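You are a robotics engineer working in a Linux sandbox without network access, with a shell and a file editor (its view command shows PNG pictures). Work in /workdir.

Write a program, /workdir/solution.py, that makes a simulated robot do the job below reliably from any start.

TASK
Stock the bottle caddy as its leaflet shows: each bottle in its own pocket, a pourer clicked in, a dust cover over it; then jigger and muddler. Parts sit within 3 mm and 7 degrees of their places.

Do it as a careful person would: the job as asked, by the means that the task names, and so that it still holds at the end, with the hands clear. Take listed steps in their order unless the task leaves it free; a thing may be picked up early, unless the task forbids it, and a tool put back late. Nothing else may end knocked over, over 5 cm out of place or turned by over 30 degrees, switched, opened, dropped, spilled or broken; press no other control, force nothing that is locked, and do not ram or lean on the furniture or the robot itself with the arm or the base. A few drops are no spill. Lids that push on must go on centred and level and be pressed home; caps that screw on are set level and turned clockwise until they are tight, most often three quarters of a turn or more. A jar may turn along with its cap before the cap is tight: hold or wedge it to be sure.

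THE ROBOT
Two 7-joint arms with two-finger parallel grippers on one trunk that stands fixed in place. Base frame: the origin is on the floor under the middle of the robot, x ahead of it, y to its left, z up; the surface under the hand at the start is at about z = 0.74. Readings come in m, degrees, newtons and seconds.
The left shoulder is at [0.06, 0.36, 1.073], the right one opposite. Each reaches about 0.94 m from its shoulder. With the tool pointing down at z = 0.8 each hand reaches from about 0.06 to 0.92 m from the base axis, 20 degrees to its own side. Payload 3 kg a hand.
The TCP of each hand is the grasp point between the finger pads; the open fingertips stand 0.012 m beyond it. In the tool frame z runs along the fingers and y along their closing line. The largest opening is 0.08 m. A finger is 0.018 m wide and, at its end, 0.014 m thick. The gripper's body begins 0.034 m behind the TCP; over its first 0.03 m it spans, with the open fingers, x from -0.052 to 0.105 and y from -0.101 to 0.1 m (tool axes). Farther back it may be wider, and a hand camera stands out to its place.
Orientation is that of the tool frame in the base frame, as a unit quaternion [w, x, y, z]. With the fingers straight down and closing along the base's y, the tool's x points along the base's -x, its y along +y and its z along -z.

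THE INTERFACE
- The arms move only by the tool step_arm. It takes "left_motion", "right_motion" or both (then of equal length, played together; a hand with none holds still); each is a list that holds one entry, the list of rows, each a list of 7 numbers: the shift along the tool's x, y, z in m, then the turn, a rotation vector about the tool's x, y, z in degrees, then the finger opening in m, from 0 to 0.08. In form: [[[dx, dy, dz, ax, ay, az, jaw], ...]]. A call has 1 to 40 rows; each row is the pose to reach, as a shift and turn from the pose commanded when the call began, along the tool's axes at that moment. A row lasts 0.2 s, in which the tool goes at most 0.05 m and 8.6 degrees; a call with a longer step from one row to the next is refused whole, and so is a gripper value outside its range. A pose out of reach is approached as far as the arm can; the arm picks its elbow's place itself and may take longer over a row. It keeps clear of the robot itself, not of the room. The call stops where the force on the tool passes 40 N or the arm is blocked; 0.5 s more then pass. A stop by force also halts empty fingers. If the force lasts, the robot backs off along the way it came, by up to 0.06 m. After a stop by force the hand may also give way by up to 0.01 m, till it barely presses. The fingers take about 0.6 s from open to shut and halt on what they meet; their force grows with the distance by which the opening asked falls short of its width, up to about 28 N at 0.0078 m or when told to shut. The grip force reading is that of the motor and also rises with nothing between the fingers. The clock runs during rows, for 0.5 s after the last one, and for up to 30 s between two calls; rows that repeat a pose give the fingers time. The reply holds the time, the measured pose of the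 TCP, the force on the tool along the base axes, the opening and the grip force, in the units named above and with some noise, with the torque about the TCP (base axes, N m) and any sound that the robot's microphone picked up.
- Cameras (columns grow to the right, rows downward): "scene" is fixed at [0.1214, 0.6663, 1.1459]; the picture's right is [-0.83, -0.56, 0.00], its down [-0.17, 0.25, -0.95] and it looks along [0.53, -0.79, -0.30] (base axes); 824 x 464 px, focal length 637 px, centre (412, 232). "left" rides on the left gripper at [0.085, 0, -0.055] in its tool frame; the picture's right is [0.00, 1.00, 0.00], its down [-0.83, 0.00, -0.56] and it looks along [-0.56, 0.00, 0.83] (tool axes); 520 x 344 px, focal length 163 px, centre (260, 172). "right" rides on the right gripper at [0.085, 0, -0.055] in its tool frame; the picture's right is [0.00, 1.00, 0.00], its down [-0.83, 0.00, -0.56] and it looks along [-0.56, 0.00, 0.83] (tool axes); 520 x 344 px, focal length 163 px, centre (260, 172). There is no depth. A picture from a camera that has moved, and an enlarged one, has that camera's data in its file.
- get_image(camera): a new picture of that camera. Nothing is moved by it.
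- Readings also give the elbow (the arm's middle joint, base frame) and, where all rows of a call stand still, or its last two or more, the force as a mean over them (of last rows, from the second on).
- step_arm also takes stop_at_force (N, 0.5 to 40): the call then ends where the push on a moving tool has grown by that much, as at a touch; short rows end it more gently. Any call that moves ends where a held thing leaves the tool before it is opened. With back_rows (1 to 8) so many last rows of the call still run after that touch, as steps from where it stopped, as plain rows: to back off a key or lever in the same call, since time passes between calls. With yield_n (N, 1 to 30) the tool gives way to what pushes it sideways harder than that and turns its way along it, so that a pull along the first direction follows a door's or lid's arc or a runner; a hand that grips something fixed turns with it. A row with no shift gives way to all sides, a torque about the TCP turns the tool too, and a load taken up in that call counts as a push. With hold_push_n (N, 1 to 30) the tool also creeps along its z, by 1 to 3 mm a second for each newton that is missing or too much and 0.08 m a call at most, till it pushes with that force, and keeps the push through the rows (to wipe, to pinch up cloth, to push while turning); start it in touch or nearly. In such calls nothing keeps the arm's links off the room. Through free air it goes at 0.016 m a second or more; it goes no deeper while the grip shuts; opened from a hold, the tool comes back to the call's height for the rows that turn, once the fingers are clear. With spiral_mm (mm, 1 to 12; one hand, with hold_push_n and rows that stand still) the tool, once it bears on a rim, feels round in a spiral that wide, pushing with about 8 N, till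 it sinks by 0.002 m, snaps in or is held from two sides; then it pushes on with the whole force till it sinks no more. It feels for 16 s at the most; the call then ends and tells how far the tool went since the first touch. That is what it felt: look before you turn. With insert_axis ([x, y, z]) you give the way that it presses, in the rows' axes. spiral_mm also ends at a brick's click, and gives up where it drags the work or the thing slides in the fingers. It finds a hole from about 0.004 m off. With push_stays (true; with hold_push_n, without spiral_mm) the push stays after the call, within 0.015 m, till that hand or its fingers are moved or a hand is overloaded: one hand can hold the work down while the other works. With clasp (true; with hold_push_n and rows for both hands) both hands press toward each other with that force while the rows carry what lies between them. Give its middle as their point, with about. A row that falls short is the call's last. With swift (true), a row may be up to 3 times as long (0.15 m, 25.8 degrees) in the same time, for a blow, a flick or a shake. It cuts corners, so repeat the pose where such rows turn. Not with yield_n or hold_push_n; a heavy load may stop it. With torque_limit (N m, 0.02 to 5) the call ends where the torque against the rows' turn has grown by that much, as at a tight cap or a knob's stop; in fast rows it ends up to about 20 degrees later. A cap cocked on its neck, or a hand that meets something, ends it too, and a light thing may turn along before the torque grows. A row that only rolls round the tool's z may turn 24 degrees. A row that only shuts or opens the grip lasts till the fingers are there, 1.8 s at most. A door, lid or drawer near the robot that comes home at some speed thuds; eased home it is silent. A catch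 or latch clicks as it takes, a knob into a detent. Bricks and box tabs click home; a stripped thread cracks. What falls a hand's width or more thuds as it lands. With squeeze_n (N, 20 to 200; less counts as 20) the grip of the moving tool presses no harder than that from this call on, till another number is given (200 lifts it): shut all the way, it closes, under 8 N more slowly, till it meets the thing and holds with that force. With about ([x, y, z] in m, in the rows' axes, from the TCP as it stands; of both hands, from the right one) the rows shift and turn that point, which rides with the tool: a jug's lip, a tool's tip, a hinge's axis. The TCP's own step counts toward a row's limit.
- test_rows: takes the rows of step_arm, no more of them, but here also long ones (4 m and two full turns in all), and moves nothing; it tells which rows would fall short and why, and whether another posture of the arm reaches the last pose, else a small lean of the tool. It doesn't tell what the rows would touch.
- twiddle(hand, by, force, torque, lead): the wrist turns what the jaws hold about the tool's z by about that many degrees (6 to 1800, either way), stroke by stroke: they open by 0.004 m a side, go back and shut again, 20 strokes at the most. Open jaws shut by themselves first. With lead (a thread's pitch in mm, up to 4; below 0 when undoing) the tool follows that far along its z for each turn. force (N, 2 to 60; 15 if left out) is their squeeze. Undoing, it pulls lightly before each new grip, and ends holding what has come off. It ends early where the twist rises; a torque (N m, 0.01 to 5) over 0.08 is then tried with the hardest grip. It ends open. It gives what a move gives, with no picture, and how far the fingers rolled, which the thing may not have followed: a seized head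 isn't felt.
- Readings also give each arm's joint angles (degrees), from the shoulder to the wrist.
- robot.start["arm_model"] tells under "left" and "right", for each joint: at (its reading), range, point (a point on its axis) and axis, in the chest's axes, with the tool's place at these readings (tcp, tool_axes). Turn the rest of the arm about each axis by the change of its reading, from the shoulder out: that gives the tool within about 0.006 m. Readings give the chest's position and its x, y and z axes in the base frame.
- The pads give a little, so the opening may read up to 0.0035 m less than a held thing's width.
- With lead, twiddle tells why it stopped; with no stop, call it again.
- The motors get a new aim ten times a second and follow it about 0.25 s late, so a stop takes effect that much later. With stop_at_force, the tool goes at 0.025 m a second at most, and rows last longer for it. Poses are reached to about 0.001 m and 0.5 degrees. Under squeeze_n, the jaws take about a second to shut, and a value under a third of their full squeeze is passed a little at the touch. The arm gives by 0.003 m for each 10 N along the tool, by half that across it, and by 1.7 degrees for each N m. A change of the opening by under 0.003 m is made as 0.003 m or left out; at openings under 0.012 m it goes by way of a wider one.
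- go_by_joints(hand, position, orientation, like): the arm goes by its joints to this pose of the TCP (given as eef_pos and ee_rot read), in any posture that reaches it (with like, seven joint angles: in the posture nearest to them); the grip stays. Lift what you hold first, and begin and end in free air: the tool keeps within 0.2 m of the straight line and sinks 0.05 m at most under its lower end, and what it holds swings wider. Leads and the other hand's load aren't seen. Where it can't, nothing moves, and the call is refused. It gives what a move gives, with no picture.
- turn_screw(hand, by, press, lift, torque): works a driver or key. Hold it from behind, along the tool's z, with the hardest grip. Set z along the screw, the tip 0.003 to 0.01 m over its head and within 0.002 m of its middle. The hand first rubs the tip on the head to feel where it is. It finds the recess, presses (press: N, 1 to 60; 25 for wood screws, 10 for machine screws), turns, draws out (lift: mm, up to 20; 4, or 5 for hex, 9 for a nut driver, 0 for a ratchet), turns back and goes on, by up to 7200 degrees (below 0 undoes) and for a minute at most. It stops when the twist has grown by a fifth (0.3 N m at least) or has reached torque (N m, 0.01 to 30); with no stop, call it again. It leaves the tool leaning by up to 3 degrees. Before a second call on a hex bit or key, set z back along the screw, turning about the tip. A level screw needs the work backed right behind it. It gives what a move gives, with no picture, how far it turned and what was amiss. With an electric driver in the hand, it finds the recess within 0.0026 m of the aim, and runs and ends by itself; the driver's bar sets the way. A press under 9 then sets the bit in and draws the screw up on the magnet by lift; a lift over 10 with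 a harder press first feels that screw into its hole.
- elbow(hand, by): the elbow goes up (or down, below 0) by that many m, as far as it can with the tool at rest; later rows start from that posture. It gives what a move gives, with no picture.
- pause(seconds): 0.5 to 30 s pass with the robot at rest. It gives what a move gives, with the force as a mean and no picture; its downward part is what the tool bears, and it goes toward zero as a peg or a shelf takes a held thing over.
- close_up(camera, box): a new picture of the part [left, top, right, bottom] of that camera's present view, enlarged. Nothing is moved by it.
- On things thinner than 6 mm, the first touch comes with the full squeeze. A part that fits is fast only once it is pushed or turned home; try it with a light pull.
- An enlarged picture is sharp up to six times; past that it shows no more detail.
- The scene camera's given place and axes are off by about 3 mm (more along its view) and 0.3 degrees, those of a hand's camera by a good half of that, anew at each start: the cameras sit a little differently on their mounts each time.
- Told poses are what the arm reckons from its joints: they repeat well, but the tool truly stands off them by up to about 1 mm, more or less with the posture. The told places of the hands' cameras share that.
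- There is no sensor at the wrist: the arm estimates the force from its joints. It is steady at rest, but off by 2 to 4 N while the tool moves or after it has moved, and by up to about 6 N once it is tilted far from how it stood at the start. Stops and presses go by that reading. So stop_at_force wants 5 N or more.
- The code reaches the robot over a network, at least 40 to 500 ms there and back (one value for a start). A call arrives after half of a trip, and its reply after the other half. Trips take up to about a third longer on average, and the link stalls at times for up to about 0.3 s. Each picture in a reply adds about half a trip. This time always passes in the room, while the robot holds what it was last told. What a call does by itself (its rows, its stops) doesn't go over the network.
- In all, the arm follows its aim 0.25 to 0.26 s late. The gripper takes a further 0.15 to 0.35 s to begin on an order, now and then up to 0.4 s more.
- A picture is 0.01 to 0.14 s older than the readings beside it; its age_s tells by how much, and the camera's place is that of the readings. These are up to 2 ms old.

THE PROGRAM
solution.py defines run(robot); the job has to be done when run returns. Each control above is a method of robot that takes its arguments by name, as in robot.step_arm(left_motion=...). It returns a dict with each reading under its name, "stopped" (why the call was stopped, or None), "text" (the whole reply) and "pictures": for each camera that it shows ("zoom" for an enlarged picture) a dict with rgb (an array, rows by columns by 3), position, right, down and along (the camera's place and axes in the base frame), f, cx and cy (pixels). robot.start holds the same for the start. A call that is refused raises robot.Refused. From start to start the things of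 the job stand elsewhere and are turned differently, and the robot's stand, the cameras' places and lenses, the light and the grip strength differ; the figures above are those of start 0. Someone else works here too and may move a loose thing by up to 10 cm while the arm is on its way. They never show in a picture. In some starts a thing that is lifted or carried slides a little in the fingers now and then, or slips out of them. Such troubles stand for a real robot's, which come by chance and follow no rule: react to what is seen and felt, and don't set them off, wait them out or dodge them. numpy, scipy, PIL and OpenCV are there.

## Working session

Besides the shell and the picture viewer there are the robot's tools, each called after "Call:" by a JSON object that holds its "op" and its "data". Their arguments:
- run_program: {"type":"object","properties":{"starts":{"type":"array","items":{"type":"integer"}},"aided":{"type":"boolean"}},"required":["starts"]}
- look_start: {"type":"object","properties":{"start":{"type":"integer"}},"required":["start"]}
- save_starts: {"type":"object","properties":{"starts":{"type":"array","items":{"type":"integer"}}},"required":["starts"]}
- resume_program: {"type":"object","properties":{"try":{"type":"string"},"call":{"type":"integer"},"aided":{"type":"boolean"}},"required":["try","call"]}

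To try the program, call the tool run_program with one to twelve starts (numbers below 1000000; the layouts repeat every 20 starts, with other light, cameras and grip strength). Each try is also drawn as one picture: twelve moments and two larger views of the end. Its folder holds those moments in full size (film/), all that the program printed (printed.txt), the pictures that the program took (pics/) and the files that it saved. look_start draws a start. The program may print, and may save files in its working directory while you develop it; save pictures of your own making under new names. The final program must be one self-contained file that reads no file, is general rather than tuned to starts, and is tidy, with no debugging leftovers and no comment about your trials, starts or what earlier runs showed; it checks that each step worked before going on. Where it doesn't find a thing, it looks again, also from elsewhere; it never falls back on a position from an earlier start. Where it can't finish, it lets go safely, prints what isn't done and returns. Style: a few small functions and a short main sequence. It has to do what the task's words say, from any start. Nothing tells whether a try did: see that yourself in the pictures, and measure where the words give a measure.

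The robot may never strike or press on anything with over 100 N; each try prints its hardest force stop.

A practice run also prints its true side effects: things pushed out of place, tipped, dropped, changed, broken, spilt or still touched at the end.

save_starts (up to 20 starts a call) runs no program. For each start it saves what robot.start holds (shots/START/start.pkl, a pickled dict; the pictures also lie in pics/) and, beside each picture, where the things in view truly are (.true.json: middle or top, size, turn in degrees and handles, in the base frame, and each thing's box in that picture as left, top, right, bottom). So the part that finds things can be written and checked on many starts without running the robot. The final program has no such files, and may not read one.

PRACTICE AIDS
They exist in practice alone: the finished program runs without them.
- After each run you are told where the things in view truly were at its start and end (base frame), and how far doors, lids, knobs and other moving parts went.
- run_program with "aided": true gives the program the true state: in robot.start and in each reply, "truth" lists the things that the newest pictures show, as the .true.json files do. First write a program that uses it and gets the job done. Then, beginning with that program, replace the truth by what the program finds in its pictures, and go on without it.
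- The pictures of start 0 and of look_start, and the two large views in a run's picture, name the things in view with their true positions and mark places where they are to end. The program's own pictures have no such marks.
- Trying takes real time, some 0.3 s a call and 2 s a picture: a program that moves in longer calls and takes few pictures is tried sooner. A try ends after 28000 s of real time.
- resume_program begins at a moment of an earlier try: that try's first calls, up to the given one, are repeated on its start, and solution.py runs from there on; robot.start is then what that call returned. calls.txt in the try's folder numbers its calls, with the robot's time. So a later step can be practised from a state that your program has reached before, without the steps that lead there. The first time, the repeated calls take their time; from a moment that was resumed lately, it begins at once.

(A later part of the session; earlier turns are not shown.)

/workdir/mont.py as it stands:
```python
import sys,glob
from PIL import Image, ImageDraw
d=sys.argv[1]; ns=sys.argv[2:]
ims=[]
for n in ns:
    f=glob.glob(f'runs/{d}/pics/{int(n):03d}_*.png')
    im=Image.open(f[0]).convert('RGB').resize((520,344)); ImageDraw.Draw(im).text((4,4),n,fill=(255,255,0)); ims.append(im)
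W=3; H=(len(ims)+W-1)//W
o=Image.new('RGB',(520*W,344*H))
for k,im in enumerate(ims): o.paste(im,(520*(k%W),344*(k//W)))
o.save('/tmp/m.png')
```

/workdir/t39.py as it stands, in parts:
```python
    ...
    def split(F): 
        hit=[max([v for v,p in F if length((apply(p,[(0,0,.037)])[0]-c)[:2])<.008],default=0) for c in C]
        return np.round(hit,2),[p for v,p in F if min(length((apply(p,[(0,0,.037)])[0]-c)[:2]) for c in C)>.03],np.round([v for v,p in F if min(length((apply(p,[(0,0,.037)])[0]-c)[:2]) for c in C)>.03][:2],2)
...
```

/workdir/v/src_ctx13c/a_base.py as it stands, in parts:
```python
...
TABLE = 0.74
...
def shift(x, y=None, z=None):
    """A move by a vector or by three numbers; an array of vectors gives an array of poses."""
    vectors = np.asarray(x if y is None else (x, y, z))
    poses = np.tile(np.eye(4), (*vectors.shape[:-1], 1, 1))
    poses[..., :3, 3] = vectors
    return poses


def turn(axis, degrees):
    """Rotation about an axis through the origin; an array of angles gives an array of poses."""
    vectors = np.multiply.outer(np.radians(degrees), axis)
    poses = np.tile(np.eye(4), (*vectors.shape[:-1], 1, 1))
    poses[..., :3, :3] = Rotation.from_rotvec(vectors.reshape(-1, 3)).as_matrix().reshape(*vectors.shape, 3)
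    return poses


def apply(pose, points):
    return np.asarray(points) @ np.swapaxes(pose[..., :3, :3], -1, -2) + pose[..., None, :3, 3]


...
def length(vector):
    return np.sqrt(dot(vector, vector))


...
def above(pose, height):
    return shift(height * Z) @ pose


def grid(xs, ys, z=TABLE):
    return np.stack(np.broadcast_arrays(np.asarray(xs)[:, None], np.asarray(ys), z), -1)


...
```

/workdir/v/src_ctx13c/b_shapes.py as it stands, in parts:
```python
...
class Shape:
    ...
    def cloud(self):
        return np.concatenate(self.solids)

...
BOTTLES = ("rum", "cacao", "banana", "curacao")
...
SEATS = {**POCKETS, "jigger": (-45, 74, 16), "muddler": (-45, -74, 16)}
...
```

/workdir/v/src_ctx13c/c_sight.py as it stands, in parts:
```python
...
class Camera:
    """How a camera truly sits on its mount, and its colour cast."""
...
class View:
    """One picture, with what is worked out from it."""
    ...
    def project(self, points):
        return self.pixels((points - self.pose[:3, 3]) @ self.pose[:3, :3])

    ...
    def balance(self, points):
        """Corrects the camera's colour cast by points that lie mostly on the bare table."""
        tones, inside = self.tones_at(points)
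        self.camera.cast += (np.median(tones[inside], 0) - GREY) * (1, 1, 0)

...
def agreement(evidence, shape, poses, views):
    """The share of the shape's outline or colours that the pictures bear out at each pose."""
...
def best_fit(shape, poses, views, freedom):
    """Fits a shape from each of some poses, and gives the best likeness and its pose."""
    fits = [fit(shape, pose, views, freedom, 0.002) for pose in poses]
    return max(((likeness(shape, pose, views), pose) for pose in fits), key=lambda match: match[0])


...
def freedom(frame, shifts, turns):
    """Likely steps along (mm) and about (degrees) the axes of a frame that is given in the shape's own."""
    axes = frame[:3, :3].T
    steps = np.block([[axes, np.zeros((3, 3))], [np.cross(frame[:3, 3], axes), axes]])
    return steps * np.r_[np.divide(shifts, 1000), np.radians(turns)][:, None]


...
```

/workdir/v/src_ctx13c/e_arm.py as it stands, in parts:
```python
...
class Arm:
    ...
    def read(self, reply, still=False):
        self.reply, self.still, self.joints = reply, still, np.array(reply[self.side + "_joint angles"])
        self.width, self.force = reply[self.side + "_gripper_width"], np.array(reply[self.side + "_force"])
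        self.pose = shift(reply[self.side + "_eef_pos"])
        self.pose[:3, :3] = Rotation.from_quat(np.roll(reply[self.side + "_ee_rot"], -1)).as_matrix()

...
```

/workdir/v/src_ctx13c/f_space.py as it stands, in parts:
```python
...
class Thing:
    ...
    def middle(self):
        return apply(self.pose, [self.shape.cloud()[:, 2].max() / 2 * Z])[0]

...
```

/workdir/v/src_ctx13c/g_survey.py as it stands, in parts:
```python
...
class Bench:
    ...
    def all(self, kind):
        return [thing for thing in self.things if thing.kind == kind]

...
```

```bash
cd /workdir; cat src/g_survey.py; cat src/c_sight.py
```

```text
# ---------------------------------------------------------------- the survey of the table

STOCK = {"cover": 4, "banana": 1, "curacao": 1, "cacao": 1, "jigger": 1, "muddler": 1, "pourer": 4, "rum": 1}
PLAIN = {"pourer": 0.145, "rum": 0.17}  # the least likeness of faint things that are looked at closely
OVERVIEWS = {"left": shift(0.45, 0.33, 1.2) @ DOWN, "right": shift(0.45, -0.25, 1.2) @ DOWN}
STATIONS = {  # where the hands take pictures: offset from the caddy, and turn about the vertical
    "right": [(-0.14, -0.26, 0.3, 0), (0, -0.18, 0.3, 0), (-0.14, -0.05, 0.32, 0),
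              (-0.05, 0, 0.23, -75), (-0.05, 0, 0.23, 75), (-0.05, -0.05, 0.23, 150)],
    "left": [(-0.14, 0.3, 0.32, 0), (0, 0.3, 0.32, 0), (-0.14, 0.1, 0.32, 0), (-0.1, 0.12, 0.23, -75), (-0.1, 0.12, 0.23, 75)],
}


class Bench:
    """The robot's arms and all that they know to be on the table."""

    def __init__(self, robot):
        self.robot, self.arms, self.things = robot, [Arm(robot, side) for side in STATIONS], []
        self.random, self.calibrated, self.in_doubt = np.random.default_rng(0), False, True
        self.tried, self.delivered = [], []  # the tool poses of earlier grasps; what was lowered into which seat

    def other(self, arm):
        return self.arms[arm is self.arms[0]]

    def all(self, kind):
        return [thing for thing in self.things if thing.kind == kind]

    def one(self, kind):
        if not self.all(kind):
            raise Missing(f"the {kind} is not to be seen")
        return self.all(kind)[0]

    def loose(self):
        return [thing for thing in self.things if thing.kind in STOCK and not thing.stocked]

    def doubts(self, poses):
        """An extra cost for tool poses like those that were tried before."""
        return sum(4 * (length(poses[:, :3, 3] - pose[:3, 3]) < 0.01) * (abs(poses - pose).max((1, 2)) < 0.2)
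                   for pose in self.tried)

    def space(self, arm=None, *without):
        """The room as an arm finds it while the other one waits."""
        solids = [solid for thing in self.things if thing not in without for solid in thing.solids()]
        return Space(solids + (self.other(arm).berth_solids if arm else []))

    def move(self, thing, pose):
        """Notes a thing's new pose; what is stocked goes with the caddy."""
        for carried in self.things:
            if thing.kind == "caddy" and carried.stocked:
                carried.pose = pose @ inv(thing.pose) @ carried.pose
        thing.pose = pose

    @property
    def corner(self):
        """Where the back wall and the right wall meet."""
        return self.one("table").pose[:2, 3] + (0.55, -0.02) if self.all("table") else (2, -1)


def find_fixture(bench, kind, views, places, turns, **options):
    """Finds a large thing anew."""
    poses = shift(places.reshape(-1, 1, 3)) @ turn(Z, turns)
    for value, pose in search(bench.one(kind).shape if bench.all(kind) else SHAPES[kind], poses, views, **options):
        note(kind, round(value, 2), pose[:2, 3].round(3))
        if value > FAIR and bench.all(kind):
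            bench.move(bench.one(kind), pose)
        elif value > FAIR:
            bench.things.append(Thing(kind, pose))


def find_table(bench, views, corner, depth, width):
    """Finds the table's corner within some distances of a guess."""
    places = grid(np.arange(-depth, depth, 0.004), np.arange(-width, width, 0.004)) + (*corner[:2], 0)
    find_fixture(bench, "table", views, places, [0])
    bench.arms[0].set_berth(max(bench.corner[1] + 0.17, -0.5))


def overview(bench):
    """Finds the caddy, the leaflets and the table's corner from high up."""
    views = []
    for arm in reversed(bench.arms):
        go(bench, arm, shift(bench.random.uniform(-0.02, 0.02, (5, 3))) @ OVERVIEWS[arm.side])
        views.append(arm.look())
    places = grid(np.arange(0.35, 1, 0.005), np.arange(-0.45, 0.3, 0.005))
    find_fixture(bench, "caddy", views, places, np.arange(-15, 16, 3), keep=2000)
    x, y = bench.one("caddy").pose[:2, 3]
    for view in views:
        view.balance(grid(x + np.arange(-0.22, 0.1, 0.01), y + np.arange(-0.35, 0.45, 0.01)))
    for kind, offset in (("leaflet", 0), ("other leaflet", 0.7)):
        places = grid(x + np.arange(0.04, 0.22, 0.005), y + offset + np.arange(-0.2, 0.2, 0.005))
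        find_fixture(bench, kind, views, places, np.arange(-8, 9, 2))
    if not bench.calibrated:
        find_table(bench, views, (x - 0.23, y - 0.425), 0.13, 0.175)


def tour(bench, arm):
    """Enlarged pictures of the table from several sides; those of the empty caddy tell how the camera sits."""
    caddy, views, of_caddy = bench.one("caddy"), [], []
    origin = shift(caddy.pose[:3, 3])
    tiles = [apply(origin, np.array(rectangle(270, 330, 20, x, y)) / 1000) for x in (-155, 100) for y in (-290, 0, 290)]
    for *offset, yaw in STATIONS[arm.side][:3 if bench.calibrated else None]:
        station = origin @ shift(offset + bench.random.uniform(-0.01, 0.01, 3)) @ turn(Z, yaw) @ DOWN
        if go(bench, arm, shift(np.outer(np.arange(0, 0.4, 0.05), arm.berth[:3, 3] - station[:3, 3])) @ station):
            nearby = [tile for tile in tiles if length(tile.mean(0) - arm.pose[:3, 3]) < 0.44]
            views += [arm.look(tile) for tile in nearby if arm.sees(tile.mean(0), arm.pose)]
            if abs(offset[1]) < 0.2:
                of_caddy.append(arm.look(caddy.cloud()))
    if of_caddy:
        bench.move(caddy, fit(caddy.shape, caddy.pose, of_caddy, resting(caddy.shape, caddy.pose), 0.006, not bench.calibrated))
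    return views


def lying(kind, step=15):
    """Poses of a thing lying with its middle over the origin."""
    cloud = SHAPES[kind].cloud()
    radius, middle = length(cloud[:, :2]).max(), cloud[:, 2].max() / 2
    return turn(Z, np.arange(0, 360, step)) @ shift(-middle, 0, radius) @ turn(Y, 90)


def end_over_end(kind):
    return shift(SHAPES[kind].cloud()[:, 2].max() * Z) @ turn(X, 180)


def attitudes(kind, fallen):
    """The poses in which a thing rests over the origin, at first or after a fall. A cover looks alike both ways up."""
    if kind == "pourer":
        return np.array([dipped(pose, dip) for pose in lying(kind) for dip in DIPS if dip >= 0])
    return np.array([np.eye(4)] + [*lying(kind)] * fallen + [end_over_end(kind)] * (fallen and kind == "jigger"))


def near(points, middle, reach):
    return length((points - middle)[..., :2]) < reach


def floor_places(bench, step=0.004):
    """Where another thing could be: on the table, the block and the caddy's plate, or in the gap along the wall."""
    (front, right), y = bench.one("table").pose[:2, 3], bench.one("caddy").pose[1, 3]
    places = grid(front + np.arange(0.003, 0.53, step), np.arange(right - 0.008, y + 0.48, step)).reshape(-1, 3)
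    places[:, 2] = bench.space().heights(places)[:, 0]
    return places[places[:, 2] < TABLE + 0.017]


def missing(bench, kind):
    clicked = [thing for thing in bench.all("spout") if thing.stocked and kind == "pourer"]
    return STOCK[kind] - len(bench.all(kind) + clicked)


def has_room(bench, thing):
    """Whether a thing keeps mostly out of the space that the known things fill."""
    axis = apply(thing.pose, np.linspace(0, thing.shape.cloud()[:, 2].max() * Z, 12))
    return bench.space(None, thing).intrusions(axis)[0] < 5


def candidates(bench, kind, views, middle=0, reach=np.inf, fallen=False, refuted=(), count=1):
    """The things of a kind, not yet known, that may be within some reach of a place, with their scores."""
    stands = [apply(block.pose, [np.divide(MUDDLER_STAND, 1000)]) for block in bench.all("block") if kind == "muddler"]
    places = np.concatenate([floor_places(bench), *stands])
    places = places[near(places, middle, reach)]
    for thing in [*bench.loose(), *refuted]:
        places = places[~near(places, thing.middle(), 0.022)]
    matches = search(SHAPES[kind], shift(places[:, None]) @ attitudes(kind, fallen), views, count) if len(places) else []
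    note(kind, [(round(v, 2), p[:3, 3].round(3)) for v, p in matches])
    return {Thing(kind, pose): value for value, pose in matches if value > HINT and has_room(bench, Thing(kind, pose))}


def askew(kind, views, middle, reach):
    """The best match near a place of a thing that leans against something or is propped up on it."""
    shape, steps = SHAPES[kind], np.arange(-reach, reach, 0.005)
    tilts = range(60, 121, 15) if kind == "pourer" else range(15, 180, 15)
    leans = np.concatenate([turn(Z, np.arange(0, 360, 15 / np.sin(np.radians(tilt)))) @ turn(Y, tilt) for tilt in tilts])
    clouds = apply(leans, shape.cloud())
    leans = shift(-np.c_[clouds.mean(1)[:, :2], clouds.min(1)[:, 2]]) @ leans
    places = np.array([grid(middle[0] + steps, middle[1] + steps, TABLE + height) for height in (0, 0.008, 0.016, 0.024)])
    poses, values = ranked(shape, shift(places[near(places, middle, reach)][:, None]) @ leans, views)
    free = freedom(shift(shape.cloud().mean(0)), (4, 4, 4), (5, 5, 0))
    poses = [fit(shape, pose, views, free, 0.004) for pose in poses[np.argsort(-values)[:24]]]
    return Thing(kind, best_fit(shape, poses, views, free)[1])


def inspect(bench, thing):
    """Looks at a doubtful thing from above all that may stand near it. It is found there or close by, or else forgotten."""
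    middle, reach = thing.middle(), max(0.035, 0 if thing.stands() else thing.shape.cloud()[:, 2].max() / 2.2)
    try:
        views = two_views(bench, [surroundings(thing.cloud(), reach - 0.01)], TABLE + 0.22)
    except Trouble:
        return False
    finally:
        bench.things.remove(thing)
    coarse = [view.reduced(middle) for view in views]
    rivals = {thing: 1.1, **dict.fromkeys(candidates(bench, thing.kind, coarse, middle, reach, True), 1),
              askew(thing.kind, coarse, middle, reach): 0.8}
    values = {rival: trust * locate(rival, views) * hue(rival, views) * has_room(bench, rival) for rival, trust in rivals.items()}
    best = max(values, key=values.get)
    if values[best] > PLAIN.get(thing.kind, 0.22):
        bench.things.append(best)
    return best in bench.things


def take_stock(bench, views, middle=0, reach=np.inf, sure=SURE):
    """Finds the missing things within some reach of a place, at first only as they should stand."""
    refuted = []
    for fallen in (False, False, True, True):
        doubtful = []
        for kind in STOCK:
            if missing(bench, kind):
                found = candidates(bench, kind, views, middle, reach, fallen, refuted, missing(bench, kind))
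                bench.things += found
                doubtful += [thing for thing, value in found.items() if value < sure or fallen]
        refuted += [thing for thing in doubtful if not inspect(bench, thing)]


def recognise(bench, views):
    """Finds the known things again. A doubtful one gives way to a clear one of its kind, or else gets a close look."""
    poses = {thing: fit(SHAPES[thing.kind], thing.pose, views, resting(thing.shape, thing.pose)) for thing in bench.loose()}
    values = {thing: score(SHAPES[thing.kind], pose, views) for thing, pose in poses.items()}
    for thing in sorted(values, key=values.get):
        note("again", thing, values[thing])
        rivals = {} if values[thing] > SURE else candidates(bench, thing.kind, views)
        if values[thing] > SURE:
            thing.pose = poses[thing]
        elif any(value > SURE for value in rivals.values()):
            bench.things = [other for other in bench.things if other is not thing] + list(rivals)
        else:
            inspect(bench, thing)


def survey(bench):
    """Looks at the whole table: for the things that are known again, then for those that are missing."""
    overview(bench)
    views = [view for arm in bench.arms for view in tour(bench, arm)]
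    if not bench.calibrated:
        find_table(bench, views, bench.one("table").pose[:, 3], 0.02, 0.06)
    others = copy.copy(bench)
    others.things = [thing for thing in bench.things if thing not in bench.loose() + bench.all("block")]
    places = floor_places(others)
    find_fixture(bench, "block", views, places[places[:, 2] < TABLE + 0.001], np.arange(-24, 25, 4), keep=1500)
    recognise(bench, views)
    take_stock(bench, views)
    bench.calibrated, bench.in_doubt = True, False


def two_views(bench, clouds, height):
    """Pictures of some clouds of points from two sides, with the tool at some height, by the arm that gets there best."""
    points = np.concatenate(clouds)
    top = np.r_[points.mean(0)[:2], points[:, 2].max()]
    stands = shift(np.r_[top[:2], height] + [(0, 0, 0), (-0.04, 0, 0.04), (-0.12, 0, 0.06), (-0.06, 0.07, 0.03)])
    poses = (stands[:, None, None] @ SPINS[:, None] @ turn(Y, [0, -30]) @ DOWN).reshape(-1, 4, 4)
    alike, far, pairs = 4 * (poses[:, :3, 1] @ poses[:, :3, 1].T) ** 2, 40 * length(poses[:, :3, 3] - stands[0, :3, 3]), []
    for arm in bench.arms:
        space, sights = bench.space(arm), np.linspace(top, (poses @ arm.lens.told)[:, :3, 3], 30, axis=1)[:, 1:]
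        costs, joints = rate(arm, space, poses, arm.width, rise=0.03, margin=-1)
        costs += far + 4 * (space.intrusions(sights)[:, 1] > 0) + [0 if arm.sees(points.mean(0), pose) else 9 for pose in poses]
        firsts = costs + abs(joints - arm.joints).max(1) / 100
        costs = firsts[:, None] + costs + alike + abs(joints[:, None] - joints).max(2) / 100
        pair = list(np.unravel_index(np.argmin(costs), costs.shape))
        pairs.append((costs.min(), arm, poses[pair], joints[pair]))
    cost, arm, poses, joints = min(pairs, key=lambda pair: pair[0])
    if not np.isfinite(cost):
        raise Trouble("no way to have a close look")
    views = []
    for pose, posture in zip(poses, joints):
        travel(bench, arm, pose, posture)
        views += [arm.look(cloud) for cloud in clouds]
    return views


def look_around(bench, middle):
    """Enlarged pictures of a piece of the table."""
    quarters = [np.array(rectangle(150, 150, 30, x, y)) / 1000 for x in (-65, 65) for y in (-65, 65)]
    return two_views(bench, np.add(quarters, (*middle[:2], TABLE)), TABLE + 0.27)


def seek(bench, thing):
    """Looks for a thing round the place that it has left."""
    views, count = look_around(bench, thing.middle()), len(bench.things)
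    bench.things.remove(thing)
    take_stock(bench, views, thing.middle(), 0.14)
    if len(bench.things) < count:
        raise Trouble(f"the {thing.kind} is gone")


def comb(bench, kinds):
    """Goes over the table piece by piece, from the block on, for as long as a thing of these kinds is missing."""
    pieces = grid(bench.one("table").pose[0, 3] + np.array([0.09, 0.26, 0.42]), bench.corner[1] + np.arange(0.12, 0.9, 0.18))
    start = apply(bench.one("caddy").pose, [(0.07, -0.27, 0)])[0]
    for middle in sorted(pieces.reshape(-1, 3), key=lambda middle: length(middle - start)):
        if any(missing(bench, kind) for kind in kinds) and near(floor_places(bench), middle, 0.1).mean() > 0.01:
            with contextlib.suppress(Trouble):
                take_stock(bench, look_around(bench, middle), middle, 0.14, np.inf)


# ---------------------------------------------------------------- finding things in pictures

COLOURS = {  # ranges of log(red / green), log(blue / green) and log(brightness)
    "red": ((0.7, 3), (-1.1, -0.1), (3, 6)),
    "brown": ((0.35, 1.05), (-1, -0.2), (0, 3.7)),
    "yellow": ((0.13, 0.45), (-4, -1.2), (3.4, 6)),
    "blue": ((-3, -0.1), (0.15, 3), (2.5, 6)),
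    "brass": ((0.15, 0.9), (-4, -0.9), (2.8, 6)),
    "wood": ((0.16, 0.4), (-1.1, -0.4), (3.7, 6)),
    "beech": ((0.35, 0.52), (-1.5, -0.85), (3.4, 6)),
    "dark": ((0.05, 0.55), (-0.55, -0.05), (0, 3.8)),
    "black": ((-0.02, 0.21), (-0.36, -0.04), (0, 3.4)),
    "white": ((-0.05, 0.15), (-0.3, 0), (4.7, 6)),
    "light": ((-0.1, 0.35), (-1, 0.1), (3.7, 6)),
    "cream": ((0, 0.16), (-0.42, -0.13), (3.5, 6)),
    "any": ((-9, 9), (-9, 9), (0, 9)),
}
GREY = np.array([0.06, -0.17, 0])  # the table's colour
HINT, FAIR, SURE = 0.06, 0.08, 0.15  # the scores from which a thing may be there, a large one is there, any one is there
ALIKE = 0.12  # the least likeness at which a close picture shows a thing
DIPS = {0: 1, 16: 0.92, -8: 0.85}  # the angles by which a lying pourer may dip its spout, and how readily each is believed


def sample(image, pixels):
    """The image's values at pixel places, zero outside it."""
    flat = (pixels.reshape(-1, 2) - 0.5).astype(np.float32)
    padded = np.pad(flat, ((0, -len(flat) % 512), (0, 0))).reshape(-1, 512, 2)
    values = cv2.remap(image, padded, None, cv2.INTER_LINEAR)
    return values.reshape(-1, *image.shape[2:])[:len(flat)].reshape(*pixels.shape[:-1], *image.shape[2:])


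def edge_field(rgb):
    """Thin ridges along all edges, about 1 high; their two parts tell the doubled angle of the edge's normal."""
    image = cv2.GaussianBlur(rgb.astype(np.float32), (0, 0), 1)
    gx, gy = cv2.Scharr(image, -1, 1, 0), cv2.Scharr(image, -1, 0, 1)
    xx, yy, xy = dot(gx, gx), dot(gy, gy), dot(gx, gy)
    strength = np.sqrt(xx + yy) + 1e-6
    peak = cv2.dilate(strength, np.ones((3, 3)))
    rise = peak - cv2.erode(strength, np.ones((7, 7)))
    gain = (strength / peak) ** 6 * (rise / peak) ** 2 * rise ** 2 / (rise ** 2 + (3 * np.percentile(strength, 30)) ** 2)
    return np.dstack([xx - yy, 2 * xy]) * (gain / strength ** 2)[..., None]


class Camera:
    """How a camera truly sits on its mount, and its colour cast."""

    def __init__(self):
        self.mount, self.cast = np.eye(4), np.zeros(3)


class View:
    """One picture, with what is worked out from it."""

    def __init__(self, picture, camera):
        self.picture, self.camera, self.rgb, self.f = picture, camera, picture["rgb"], picture["f"]
        self.centre, self.size = np.array([picture["cx"], picture["cy"]]), self.rgb.shape[1::-1]
        self.told = np.r_[np.array([picture[key] for key in ("right", "down", "along", "position")]).T, [[0, 0, 0, 1]]]
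        self.edges = edge_field(self.rgb)
        self.soft_edges = 2 * cv2.GaussianBlur(self.edges, (0, 0), 1.6)
        red, green, blue = np.log(cv2.GaussianBlur(self.rgb, (0, 0), 0.8) + np.float32(6)).transpose(2, 0, 1)
        self.tones = np.dstack([red - green, blue - green, (red + green + blue) / 3])

    @property
    def pose(self):
        return self.told @ self.camera.mount

    def reduced(self, point):
        """The picture with at most a pixel to the mm round a point, for a search in coarse steps."""
        scale = min(1, 1000 * length(self.pose[:3, 3] - point) / self.f)
        rgb = cv2.resize(self.rgb, None, fx=scale, fy=scale, interpolation=cv2.INTER_AREA)
        return View({**self.picture, "rgb": rgb, **{key: self.picture[key] * scale for key in ("f", "cx", "cy")}}, self.camera)

    def pixels(self, points):
        """Where points in the camera's frame show, and whether that is inside the picture."""
        pixels = self.centre + self.f * points[..., :2] / np.maximum(points[..., 2:], 0.01)
        return pixels, ((pixels > 2) & (pixels < np.subtract(self.size, 2))).all(-1)

    def project(self, points):
        return self.pixels((points - self.pose[:3, 3]) @ self.pose[:3, :3])

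    def tones_at(self, points):
        pixels, inside = self.project(points)
        return sample(self.tones, pixels) - self.camera.cast, inside

    def balance(self, points):
        """Corrects the camera's colour cast by points that lie mostly on the bare table."""
        tones, inside = self.tones_at(points)
        self.camera.cast += (np.median(tones[inside], 0) - GREY) * (1, 1, 0)

    def takes_in(self, middles, radius):
        """Whether any of a ball round each of these points is in the picture."""
        local, half = (middles - self.pose[:3, 3]) @ self.pose[:3, :3], np.divide(self.size, 2)
        return (abs(self.pixels(local)[0] - half) < half + self.f * radius / np.maximum(local[:, 2:], 0.01)).all(1)

    def outline(self, shape, poses):
        """The shape's edges at these poses: points in the camera's frame, pixels, normals, lengths in pixels."""
        local = inv(self.pose) @ poses
        points, tangents, shown = shape.outline(inv(local)[:, :3, 3])
        pixels, inside = self.pixels(apply(local, points))
        along = self.pixels(apply(local, points + tangents))[0] - pixels
        return apply(local, points), pixels, unit(along)[..., ::-1] * (1, -1), length(along) * (shown & inside)


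def edge_match(field, pixels, normals):
    x, y = np.moveaxis(normals, -1, 0)
    return np.clip(dot(sample(field, pixels), np.stack([x * x - y * y, 2 * x * y], -1)), -1, 1)


def edge_evidence(view, shape, poses):
    _, pixels, normals, spans = view.outline(shape, poses)
    return dot(spans, edge_match(view.soft_edges, pixels, normals)) / 30, spans.sum(-1) / 30


def colour_evidence(view, shape, poses):
    tones, inside = view.tones_at(apply(poses, np.array([point for point, _ in shape.spots])))
    excess = (tones - np.clip(tones, *np.transpose([COLOURS[name] for _, name in shape.spots], (2, 0, 1)))) / (0.07, 0.12, 0.2)
    return dot(inside, np.exp(-dot(excess, excess))), inside.sum(-1)


def agreement(evidence, shape, poses, views):
    """The share of the shape's outline or colours that the pictures bear out at each pose."""
    tally, cloud = np.zeros((2, len(poses))), shape.cloud()
    middles, radius = apply(poses, cloud.mean(0)[None])[:, 0], length(cloud - cloud.mean(0)).max()
    for view in views:
        near = np.flatnonzero(view.takes_in(middles, radius))
        for start in range(0, len(near), 1000):
            part = near[start:start + 1000]
            tally[:, part] += evidence(view, shape, poses[part])
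    return tally[0] / (tally[1] + 1)


def score(shape, pose, views):
    edges, colours = (agreement(evidence, shape, pose[None], views)[0] for evidence in (edge_evidence, colour_evidence))
    return edges * np.sqrt(colours)


def likeness(shape, pose, views):
    """Like the score, but by the outline alone: close up, the hand's shadow changes colours."""
    return agreement(edge_evidence, shape, pose[None], views)[0]


def hue(thing, views):
    """1 if the pictures show enough of a thing's colours at its pose, else less."""
    return min(1, np.sqrt(agreement(colour_evidence, thing.shape, thing.pose[None], views)[0] / 0.4))


def best_fit(shape, poses, views, freedom):
    """Fits a shape from each of some poses, and gives the best likeness and its pose."""
    fits = [fit(shape, pose, views, freedom, 0.002) for pose in poses]
    return max(((likeness(shape, pose, views), pose) for pose in fits), key=lambda match: match[0])


def likeliest(shape, poses, views, count=3):
    """The few poses at which the outline matches best."""
    poses = poses.reshape(-1, 4, 4)
    return poses[np.argsort(-agreement(edge_evidence, shape, poses, views))[:count]]


def ranked(shape, poses, views, keep=25000):
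    """Those poses at which the colours match, with a quick score for each."""
    poses = poses.reshape(-1, 4, 4)
    colours = agreement(colour_evidence, shape, poses, views)
    best = np.argsort(-colours)[:min(keep, (colours >= 0.35 * colours.max()).sum())]
    return poses[best], agreement(edge_evidence, shape.sketch(), poses[best], views) * np.sqrt(colours[best])


def search(shape, poses, views, count=1, **options):
    """The best matches of a resting shape near the given poses, best first: score and fitted pose."""
    (poses, values), found = ranked(shape, poses, views, **options), []
    middles = apply(poses, shape.cloud().mean(0)[None])[:, 0]
    while len(found) < count + 3 and values.max() > 0:
        best = np.argmax(values)
        pose = fit(shape, poses[best], views, resting(shape, poses[best]))
        found.append((score(shape, pose, views), pose))
        values[length(middles - middles[best]) < 0.03] = 0
    return sorted(found, key=lambda match: -match[0])[:count]


def fit(shape, pose, views, freedom, reach=0.003, calibrate=False):
    """Draws the shape's outline onto the edges that lie within about `reach` of it.

    Each row of freedom is a likely step (shift, turn in radians) in the shape's frame.
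    With calibrate, the mount of the views' camera is fitted too."""
    mount = np.diag([0.002] * 3 + [0.003] * 3)[:6 * calibrate]
    gone = np.zeros(len(freedom) + len(mount))
    views = [view for view in views if view.outline(shape, pose[None])[3].any()] or views[:1]
    for spread in np.geomspace(reach, 0.0002, 10):
        weight, pull = np.eye(len(gone)), -gone
        for view in views:
            points, pixels, normals, spans = (part[0] for part in view.outline(shape, pose[None]))
            points, pixels, normals, spans = (part[spans > 0] for part in (points, pixels, normals, spans))
            if not len(points):
                continue
            scale = view.f / points[:, 2:]
            blur = np.maximum(spread * scale, 1)
            offsets = np.linspace(-2.5, 2.5, 41) * blur
            match = edge_match(view.edges, pixels[:, None] + offsets[..., None] * normals[:, None], normals[:, None])
            match = np.maximum(match, 0) ** 2 * np.exp(-0.5 * (offsets / blur) ** 2)
            trust = match.max(1) * np.minimum(spans, 8) / 8 / blur[:, 0] ** 2
            push = scale * np.c_[normals, -dot(normals, points[:, :2]) / points[:, 2]]
            local = inv(view.pose) @ pose
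            effect = np.c_[np.c_[push @ local[:3, :3], np.cross(points - local[:3, 3], push) @ local[:3, :3]] @ freedom.T,
                           -np.c_[push, np.cross(points, push)] @ mount.T]
            weight = weight + effect.T * trust @ effect
            pull = pull + effect.T * trust @ (dot(match, offsets) / (match.sum(1) + 1e-9))
        step = np.linalg.solve(weight, pull)
        gone += step
        pose = pose @ twist(step[:len(freedom)] @ freedom)
        views[0].camera.mount = views[0].camera.mount @ twist(step[len(freedom):] @ mount)
    return pose


def twist(step):
    return shift(step[:3]) @ turn(step[3:], np.degrees(1))


def freedom(frame, shifts, turns):
    """Likely steps along (mm) and about (degrees) the axes of a frame that is given in the shape's own."""
    axes = frame[:3, :3].T
    steps = np.block([[axes, np.zeros((3, 3))], [np.cross(frame[:3, 3], axes), axes]])
    return steps * np.r_[np.divide(shifts, 1000), np.radians(turns)][:, None]


def level_frame(pose, point):
    """An upright frame at a point of a lying thing, with its x along the thing."""
    return shift(apply(pose, [point])[0]) @ turn(Z, np.degrees(np.arctan2(pose[1, 2], pose[0, 2])))


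def resting(shape, pose):
    """The freedom of a thing that stands or lies on a level surface."""
    if abs(pose[2, 2]) > 0.7:
        return freedom(np.eye(4), (4, 4, 0), (0, 0, 4))
    return freedom(inv(pose) @ level_frame(pose, shape.cloud().mean(0)), (4, 4, 0.7), (0, 0, 4))


def dipped(pose, dip):
    """The pose of a lying pourer that has rocked on its collar."""
    return level_frame(pose, 0.03 * Z) @ turn(Y, 90 + dip) @ shift(-0.03 * Z)


def fit_pourer(pose, views):
    """Finds how a lying pourer dips and where its spout is bent to: likeness, pose and shape."""
    fits, roll = [], freedom(np.eye(4), (0, 0, 0), (0, 0, 15))
    for (dip, trust), spin in itertools.product({round(angle(pose[:3, 2], Z)) - 90: 0.85, **DIPS}.items(), SPINS[::3]):
        start, shape = dipped(pose, dip), SHAPES["spout"].turned(spin)
        value, rolled = best_fit(shape, [start], views, np.r_[resting(shape, start), roll])
        upright = nearest_spin(rolled, start)
        fits.append((value * trust, upright, shape.turned(inv(upright) @ rolled)))
    return max(fits, key=lambda match: match[0])


def locate(thing, views):
    """Corrects the pose of a thing that close pictures show within a centimetre of it; gives the likeness, or else 0."""
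    shape, steps, pivot = SHAPES[thing.kind], np.arange(-0.01, 0.011, 0.002), shift(thing.middle())
    turns = turn(Z, [0] if thing.stands() else np.arange(-16, 17, 4))
    poses = shift(grid(steps, steps, 0).reshape(-1, 1, 3)) @ pivot @ turns @ inv(pivot) @ thing.pose
    value, pose = best_fit(shape, likeliest(shape, poses, views), views, resting(shape, thing.pose))
    if thing.kind == "pourer":
        value, pose, shape = fit_pourer(pose, views)
    note("spot", thing, value, pose)
    if value < ALIKE * (1.15 if thing.kind == "pourer" else 1.4):
        return 0
    thing.pose, thing.shape = pose, shape
    return value
```

```bash
cd /workdir; python3 mont.py 052_start417 1016 1027 1038 1112 1116 1120 1124 894 1059; cat > t60.py <<'E'
import sys,glob,os,json
from PIL import Image
for f in sorted(glob.glob('/workdir/src/[a-z]_*.py')): exec(compile(open(f).read(),f,'exec'))
def load(f):
    j=json.load(open(f)); j={k:(np.array(v) if isinstance(v,list) else v) for k,v in j.items()}
    return j
def view(f,cam): return View({**load(f),'rgb':np.array(Image.open(f[:-4]+'png').convert('RGB'))},cam)
if __name__=='__main__':
  for d,c in eval(sys.argv[1]).items():
    fs=[f for f in sorted(glob.glob(f'runs/{d}/pics/*.json'),key=lambda f:int(os.path.basename(f).split('_')[0])) if not os.path.basename(f).startswith('000')]
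    C=shift(c[0],c[1],TABLE)@turn(Z,c[2]+90)
    seats=[(k,C@shift(np.divide(SEATS[k],1000))) for k in SEATS]
    seats+=[('cover',above(P,.16)) for k,P in seats if k in BOTTLES]
    cam=Camera(); v=view([f for f in fs if 'right' in f][0],cam); v.balance(grid(c[0]+np.arange(-0.22,0.1,0.01),c[1]+np.arange(-0.35,0.45,0.01)))
    out={}
    for f in fs:
        j=load(f)
        if j['f']<300: continue
        for k,P in seats:
            t=Thing(k,P); q=(t.middle()-j['position']); z=q@j['along']
            if z<.03: continue
            u=np.array([j['cx']+j['f']*(q@j['right'])/z-260,j['cy']+j['f']*(q@j['down'])/z-172])
            if length(u)>45: continue
            v=view(f,cam); px=v.project(t.cloud())
            if not px[1].all() or np.ptp(px[0],axis=0).max()<110: continue
            val,pose=best_fit(t.shape,[P],[v],freedom(np.eye(4),(2,2,1),(.5,.5,0)))
            off=length(t.cloud()-apply(pose,t.shape.cloud())).max()
            out.setdefault(k,[]).append('%s:%.2f/%.2f/%.0f'%(os.path.basename(f).split('_')[0],val,agreement(colour_evidence,t.shape,pose[None],[v])[0],off*1000))
    print(d)
    for k in out: print('  ',k,' '.join(out[k]))
E
export OMP_NUM_THREADS=1 OPENBLAS_NUM_THREADS=1; python3 t60.py "{'052_start417':(.642,-.11,-90),'052_start415':(.551,-.126,-89),'051_start409':(.641,-.209,-88)}" > /tmp/a.txt & python3 t60.py "{'052_start416':(.642,-.11,-90),'052_start418':(.745,-.135,-87),'052_start419':(.539,-.077,-89)}" > /tmp/b.txt; wait; cat /tmp/a.txt /tmp/b.txt; grep -n -A32 "^SHAPES" src/b_shapes.py | cut -c1-200
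```

```text
052_start417
   banana 023:0.00/0.00/2 232:0.38/0.80/3 360:0.36/0.80/3 793:0.20/0.80/2 836:0.26/0.80/2 842:0.25/0.79/2 941:0.24/0.73/2 1081:0.24/0.80/2
   cacao 070:0.06/0.40/0 136:0.37/0.59/2 957:0.23/0.66/1 1098:0.21/0.80/1
   rum 085:0.01/0.50/2 162:0.05/0.75/2 168:0.31/0.75/1
   curacao 198:0.36/0.80/3
   cover 225:0.02/0.00/0 268:0.08/0.00/0 272:0.09/0.00/0 291:0.09/0.00/0 295:0.08/0.00/1 314:0.07/0.00/2 319:0.17/0.00/1 490:0.07/0.00/2 494:0.07/0.00/2 510:0.14/0.00/2 514:0.08/0.00/3 634:0.08/0.00/1 638:0.13/0.00/1 653:0.08/0.00/1 658:0.10/0.00/0 712:0.16/0.00/1 728:0.10/0.00/2 745:0.07/0.00/2 765:0.11/0.00/2 799:0.41/0.75/2 1016:0.44/0.75/2 1112:0.10/0.00/1 1116:0.15/0.20/1 1120:0.12/0.24/1 1124:0.05/0.08/1
   jigger 358:0.07/0.00/2 939:0.07/0.00/2 1079:0.07/0.00/2 1153:0.35/0.75/2
   muddler 1181:0.28/0.80/4
052_start415
   banana 023:0.01/0.00/2 204:0.33/0.80/1 861:0.05/0.44/1
   cacao 070:0.12/0.20/4 148:0.29/0.61/3
   rum 085:0.03/0.50/1 234:0.29/0.75/2
   curacao 176:0.32/0.80/3
   cover 227:-0.04/0.00/0 294:0.07/0.00/1 298:0.08/0.00/1 314:0.06/0.00/1 318:0.10/0.00/1 398:0.04/0.00/3 402:0.09/0.00/0 418:0.02/0.00/1 422:0.09/0.00/1 511:0.08/0.00/0 515:0.04/0.00/1 531:0.06/0.00/0 535:0.02/0.00/1 653:0.08/0.00/1 688:0.06/0.00/1 692:0.18/0.00/0 720:0.38/0.57/2 752:0.36/0.73/2 781:0.41/0.75/3 810:0.48/0.75/2
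   jigger 842:0.33/0.75/2
   muddler 868:0.25/0.80/3
051_start409
   banana 023:0.01/0.00/1 761:0.06/0.60/1 1193:0.08/0.60/1 1626:0.22/0.80/5
   cacao 070:0.06/0.20/2 169:0.31/0.80/2 779:0.19/0.77/3 1211:0.19/0.80/3 1643:0.18/0.67/3
   rum 085:0.06/0.25/3 141:0.26/0.50/3
   curacao 197:0.31/0.80/3 885:0.22/0.60/3 1307:0.22/0.60/3 1752:0.22/0.60/2
   cover 222:0.06/0.00/3 324:0.08/0.00/1 328:0.07/0.00/1 344:0.07/0.00/1 349:0.10/0.00/2 429:0.03/0.00/1 433:0.06/0.00/1 448:-0.05/0.06/1 453:0.05/0.00/1 492:0.08/0.00/2 507:0.05/0.00/0 511:0.06/0.00/1 526:0.05/0.00/3 531:0.09/0.00/3 566:0.06/0.00/1 570:0.11/0.00/2 584:0.09/0.00/0 589:0.05/0.00/1 604:0.08/0.00/0 608:0.06/0.00/0 639:0.43/0.75/2 666:0.41/0.71/3 694:0.42/0.48/2 725:0.42/0.75/3
   jigger 694:0.03/0.00/1 817:0.06/0.00/0 823:0.07/0.00/2 994:0.10/0.00/2 1239:0.07/0.00/0 1245:0.06/0.01/2 1429:0.07/0.00/1 1674:0.06/0.00/0 1680:0.07/0.00/2 1856:0.07/0.00/1
052_start416
   banana 023:0.09/0.00/5 206:0.34/0.79/3
   cacao 071:0.06/0.40/1 144:0.36/0.61/2
   rum 086:0.01/0.45/1 169:0.05/0.75/1 175:0.29/0.75/3
   cover 314:0.03/0.00/2 318:0.14/0.00/2 334:0.08/0.00/1 338:0.09/0.00/1 354:0.08/0.00/1 358:0.08/0.00/0 474:0.05/0.00/0 478:0.10/0.25/1 496:0.06/0.00/1 500:0.12/0.25/1 516:0.03/0.00/1 520:0.12/0.25/2 569:0.06/0.00/1 601:0.07/0.00/2 605:0.11/0.00/1 621:0.07/0.00/2 720:0.12/0.00/2 724:0.12/0.00/1 740:0.10/0.00/2 745:0.05/0.00/1 760:0.07/0.00/2 791:0.43/0.75/2 825:0.37/0.75/2 852:0.43/0.67/3 879:0.45/0.75/2
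   jigger 905:0.33/0.75/3
   muddler 932:0.30/0.80/4
052_start418
   banana 023:0.02/0.00/2 174:0.34/0.80/3
   cacao 071:0.06/0.21/2 142:0.36/0.79/3
   rum 086:0.05/0.25/3 232:0.24/0.75/3
   cover 270:0.05/0.00/1 274:0.07/0.00/2 287:0.08/0.00/1 292:0.13/0.00/2 308:0.08/0.00/1 312:0.13/0.00/2 379:0.13/0.00/3 396:0.06/0.00/1 401:0.10/0.00/1 416:0.05/0.00/1 420:0.12/0.00/0 479:0.07/0.00/0 483:0.08/0.00/2 498:0.09/0.00/1 502:0.08/0.00/0 517:0.13/0.00/2 521:0.06/0.00/1 589:0.11/0.00/2 593:0.16/0.00/1 608:0.12/0.00/1 612:0.18/0.00/1 628:0.11/0.00/1 632:0.17/0.00/1 665:0.48/0.75/4 692:0.41/0.75/3 721:0.43/0.66/2 752:0.42/0.75/1
   jigger 721:0.07/0.00/1 781:0.31/0.75/2
   muddler 809:0.32/0.80/2
052_start419
   banana 023:0.00/0.00/1 248:0.31/0.80/3
   cacao 068:0.06/0.04/2 157:0.34/0.50/3
   rum 083:0.05/0.49/0 218:0.31/0.75/4
   curacao 190:0.36/0.80/4 788:0.07/0.00/1
   cover 287:0.15/0.25/1 304:0.01/0.00/0 308:0.07/0.00/2 324:0.04/0.00/2 328:0.13/0.00/3 396:0.05/0.00/2 400:0.08/0.00/2 417:0.10/0.00/1 421:0.16/0.00/3 440:0.10/0.00/3 444:0.10/0.00/2 523:0.11/0.00/1 528:0.06/0.00/2 546:-0.01/0.00/1 550:0.15/0.00/1 566:-0.02/0.00/1 570:0.15/0.00/1 631:0.06/0.00/1 635:0.13/0.00/1 652:0.02/0.00/0 656:0.09/0.00/1 671:0.06/0.00/1 675:0.10/0.00/1 702:0.49/0.72/2 730:0.46/0.72/2 761:0.41/0.75/1 788:0.49/0.75/3
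   jigger 820:0.37/0.75/3
   muddler 848:0.30/0.72/2
191:SHAPES = {
192-    "rum": bottle("cream", (1, 4, 10), 45, 62, 80),
193-    "cacao": bottle("brown", (2, 3, 10), 20, 62, 105, 140),
194-    "banana": bottle("yellow", (2, 3, 10), 20, 62, 105, 140),
195-    "curacao": bottle("blue", (2, 3, 10), 20, 62, 105, 140),
196-    "cover": Shape().lathe([(0, 16), (59.4, 15.7)], step=5).paint("red", *on_axis(8, 30, 52)),
197-    "jigger": Shape().lathe([(0, 17.8), (30, 9), (74.5, 20.5), (74.5, 19.3), (32, 8)], (2,), step=5)
198-                     .paint("brass", *on_axis(8, 30, 55)),
199-    "muddler": Shape().lathe([(0, 12), (34, 12.2), (85, 7.8), (125, 10.9), (135, 7)], step=5)
200-                      .paint("beech", *on_axis(45, 70, 95, 122)),
201-    "pourer": pourer([(6, 8.2)]),
202-    "spout": spout(),
203-    "caddy": caddy(),
204-    "block": block(),
205-    "leaflet": leaflet(),
206-    "other leaflet": leaflet(),
207-    "table": table(),
208-}
```

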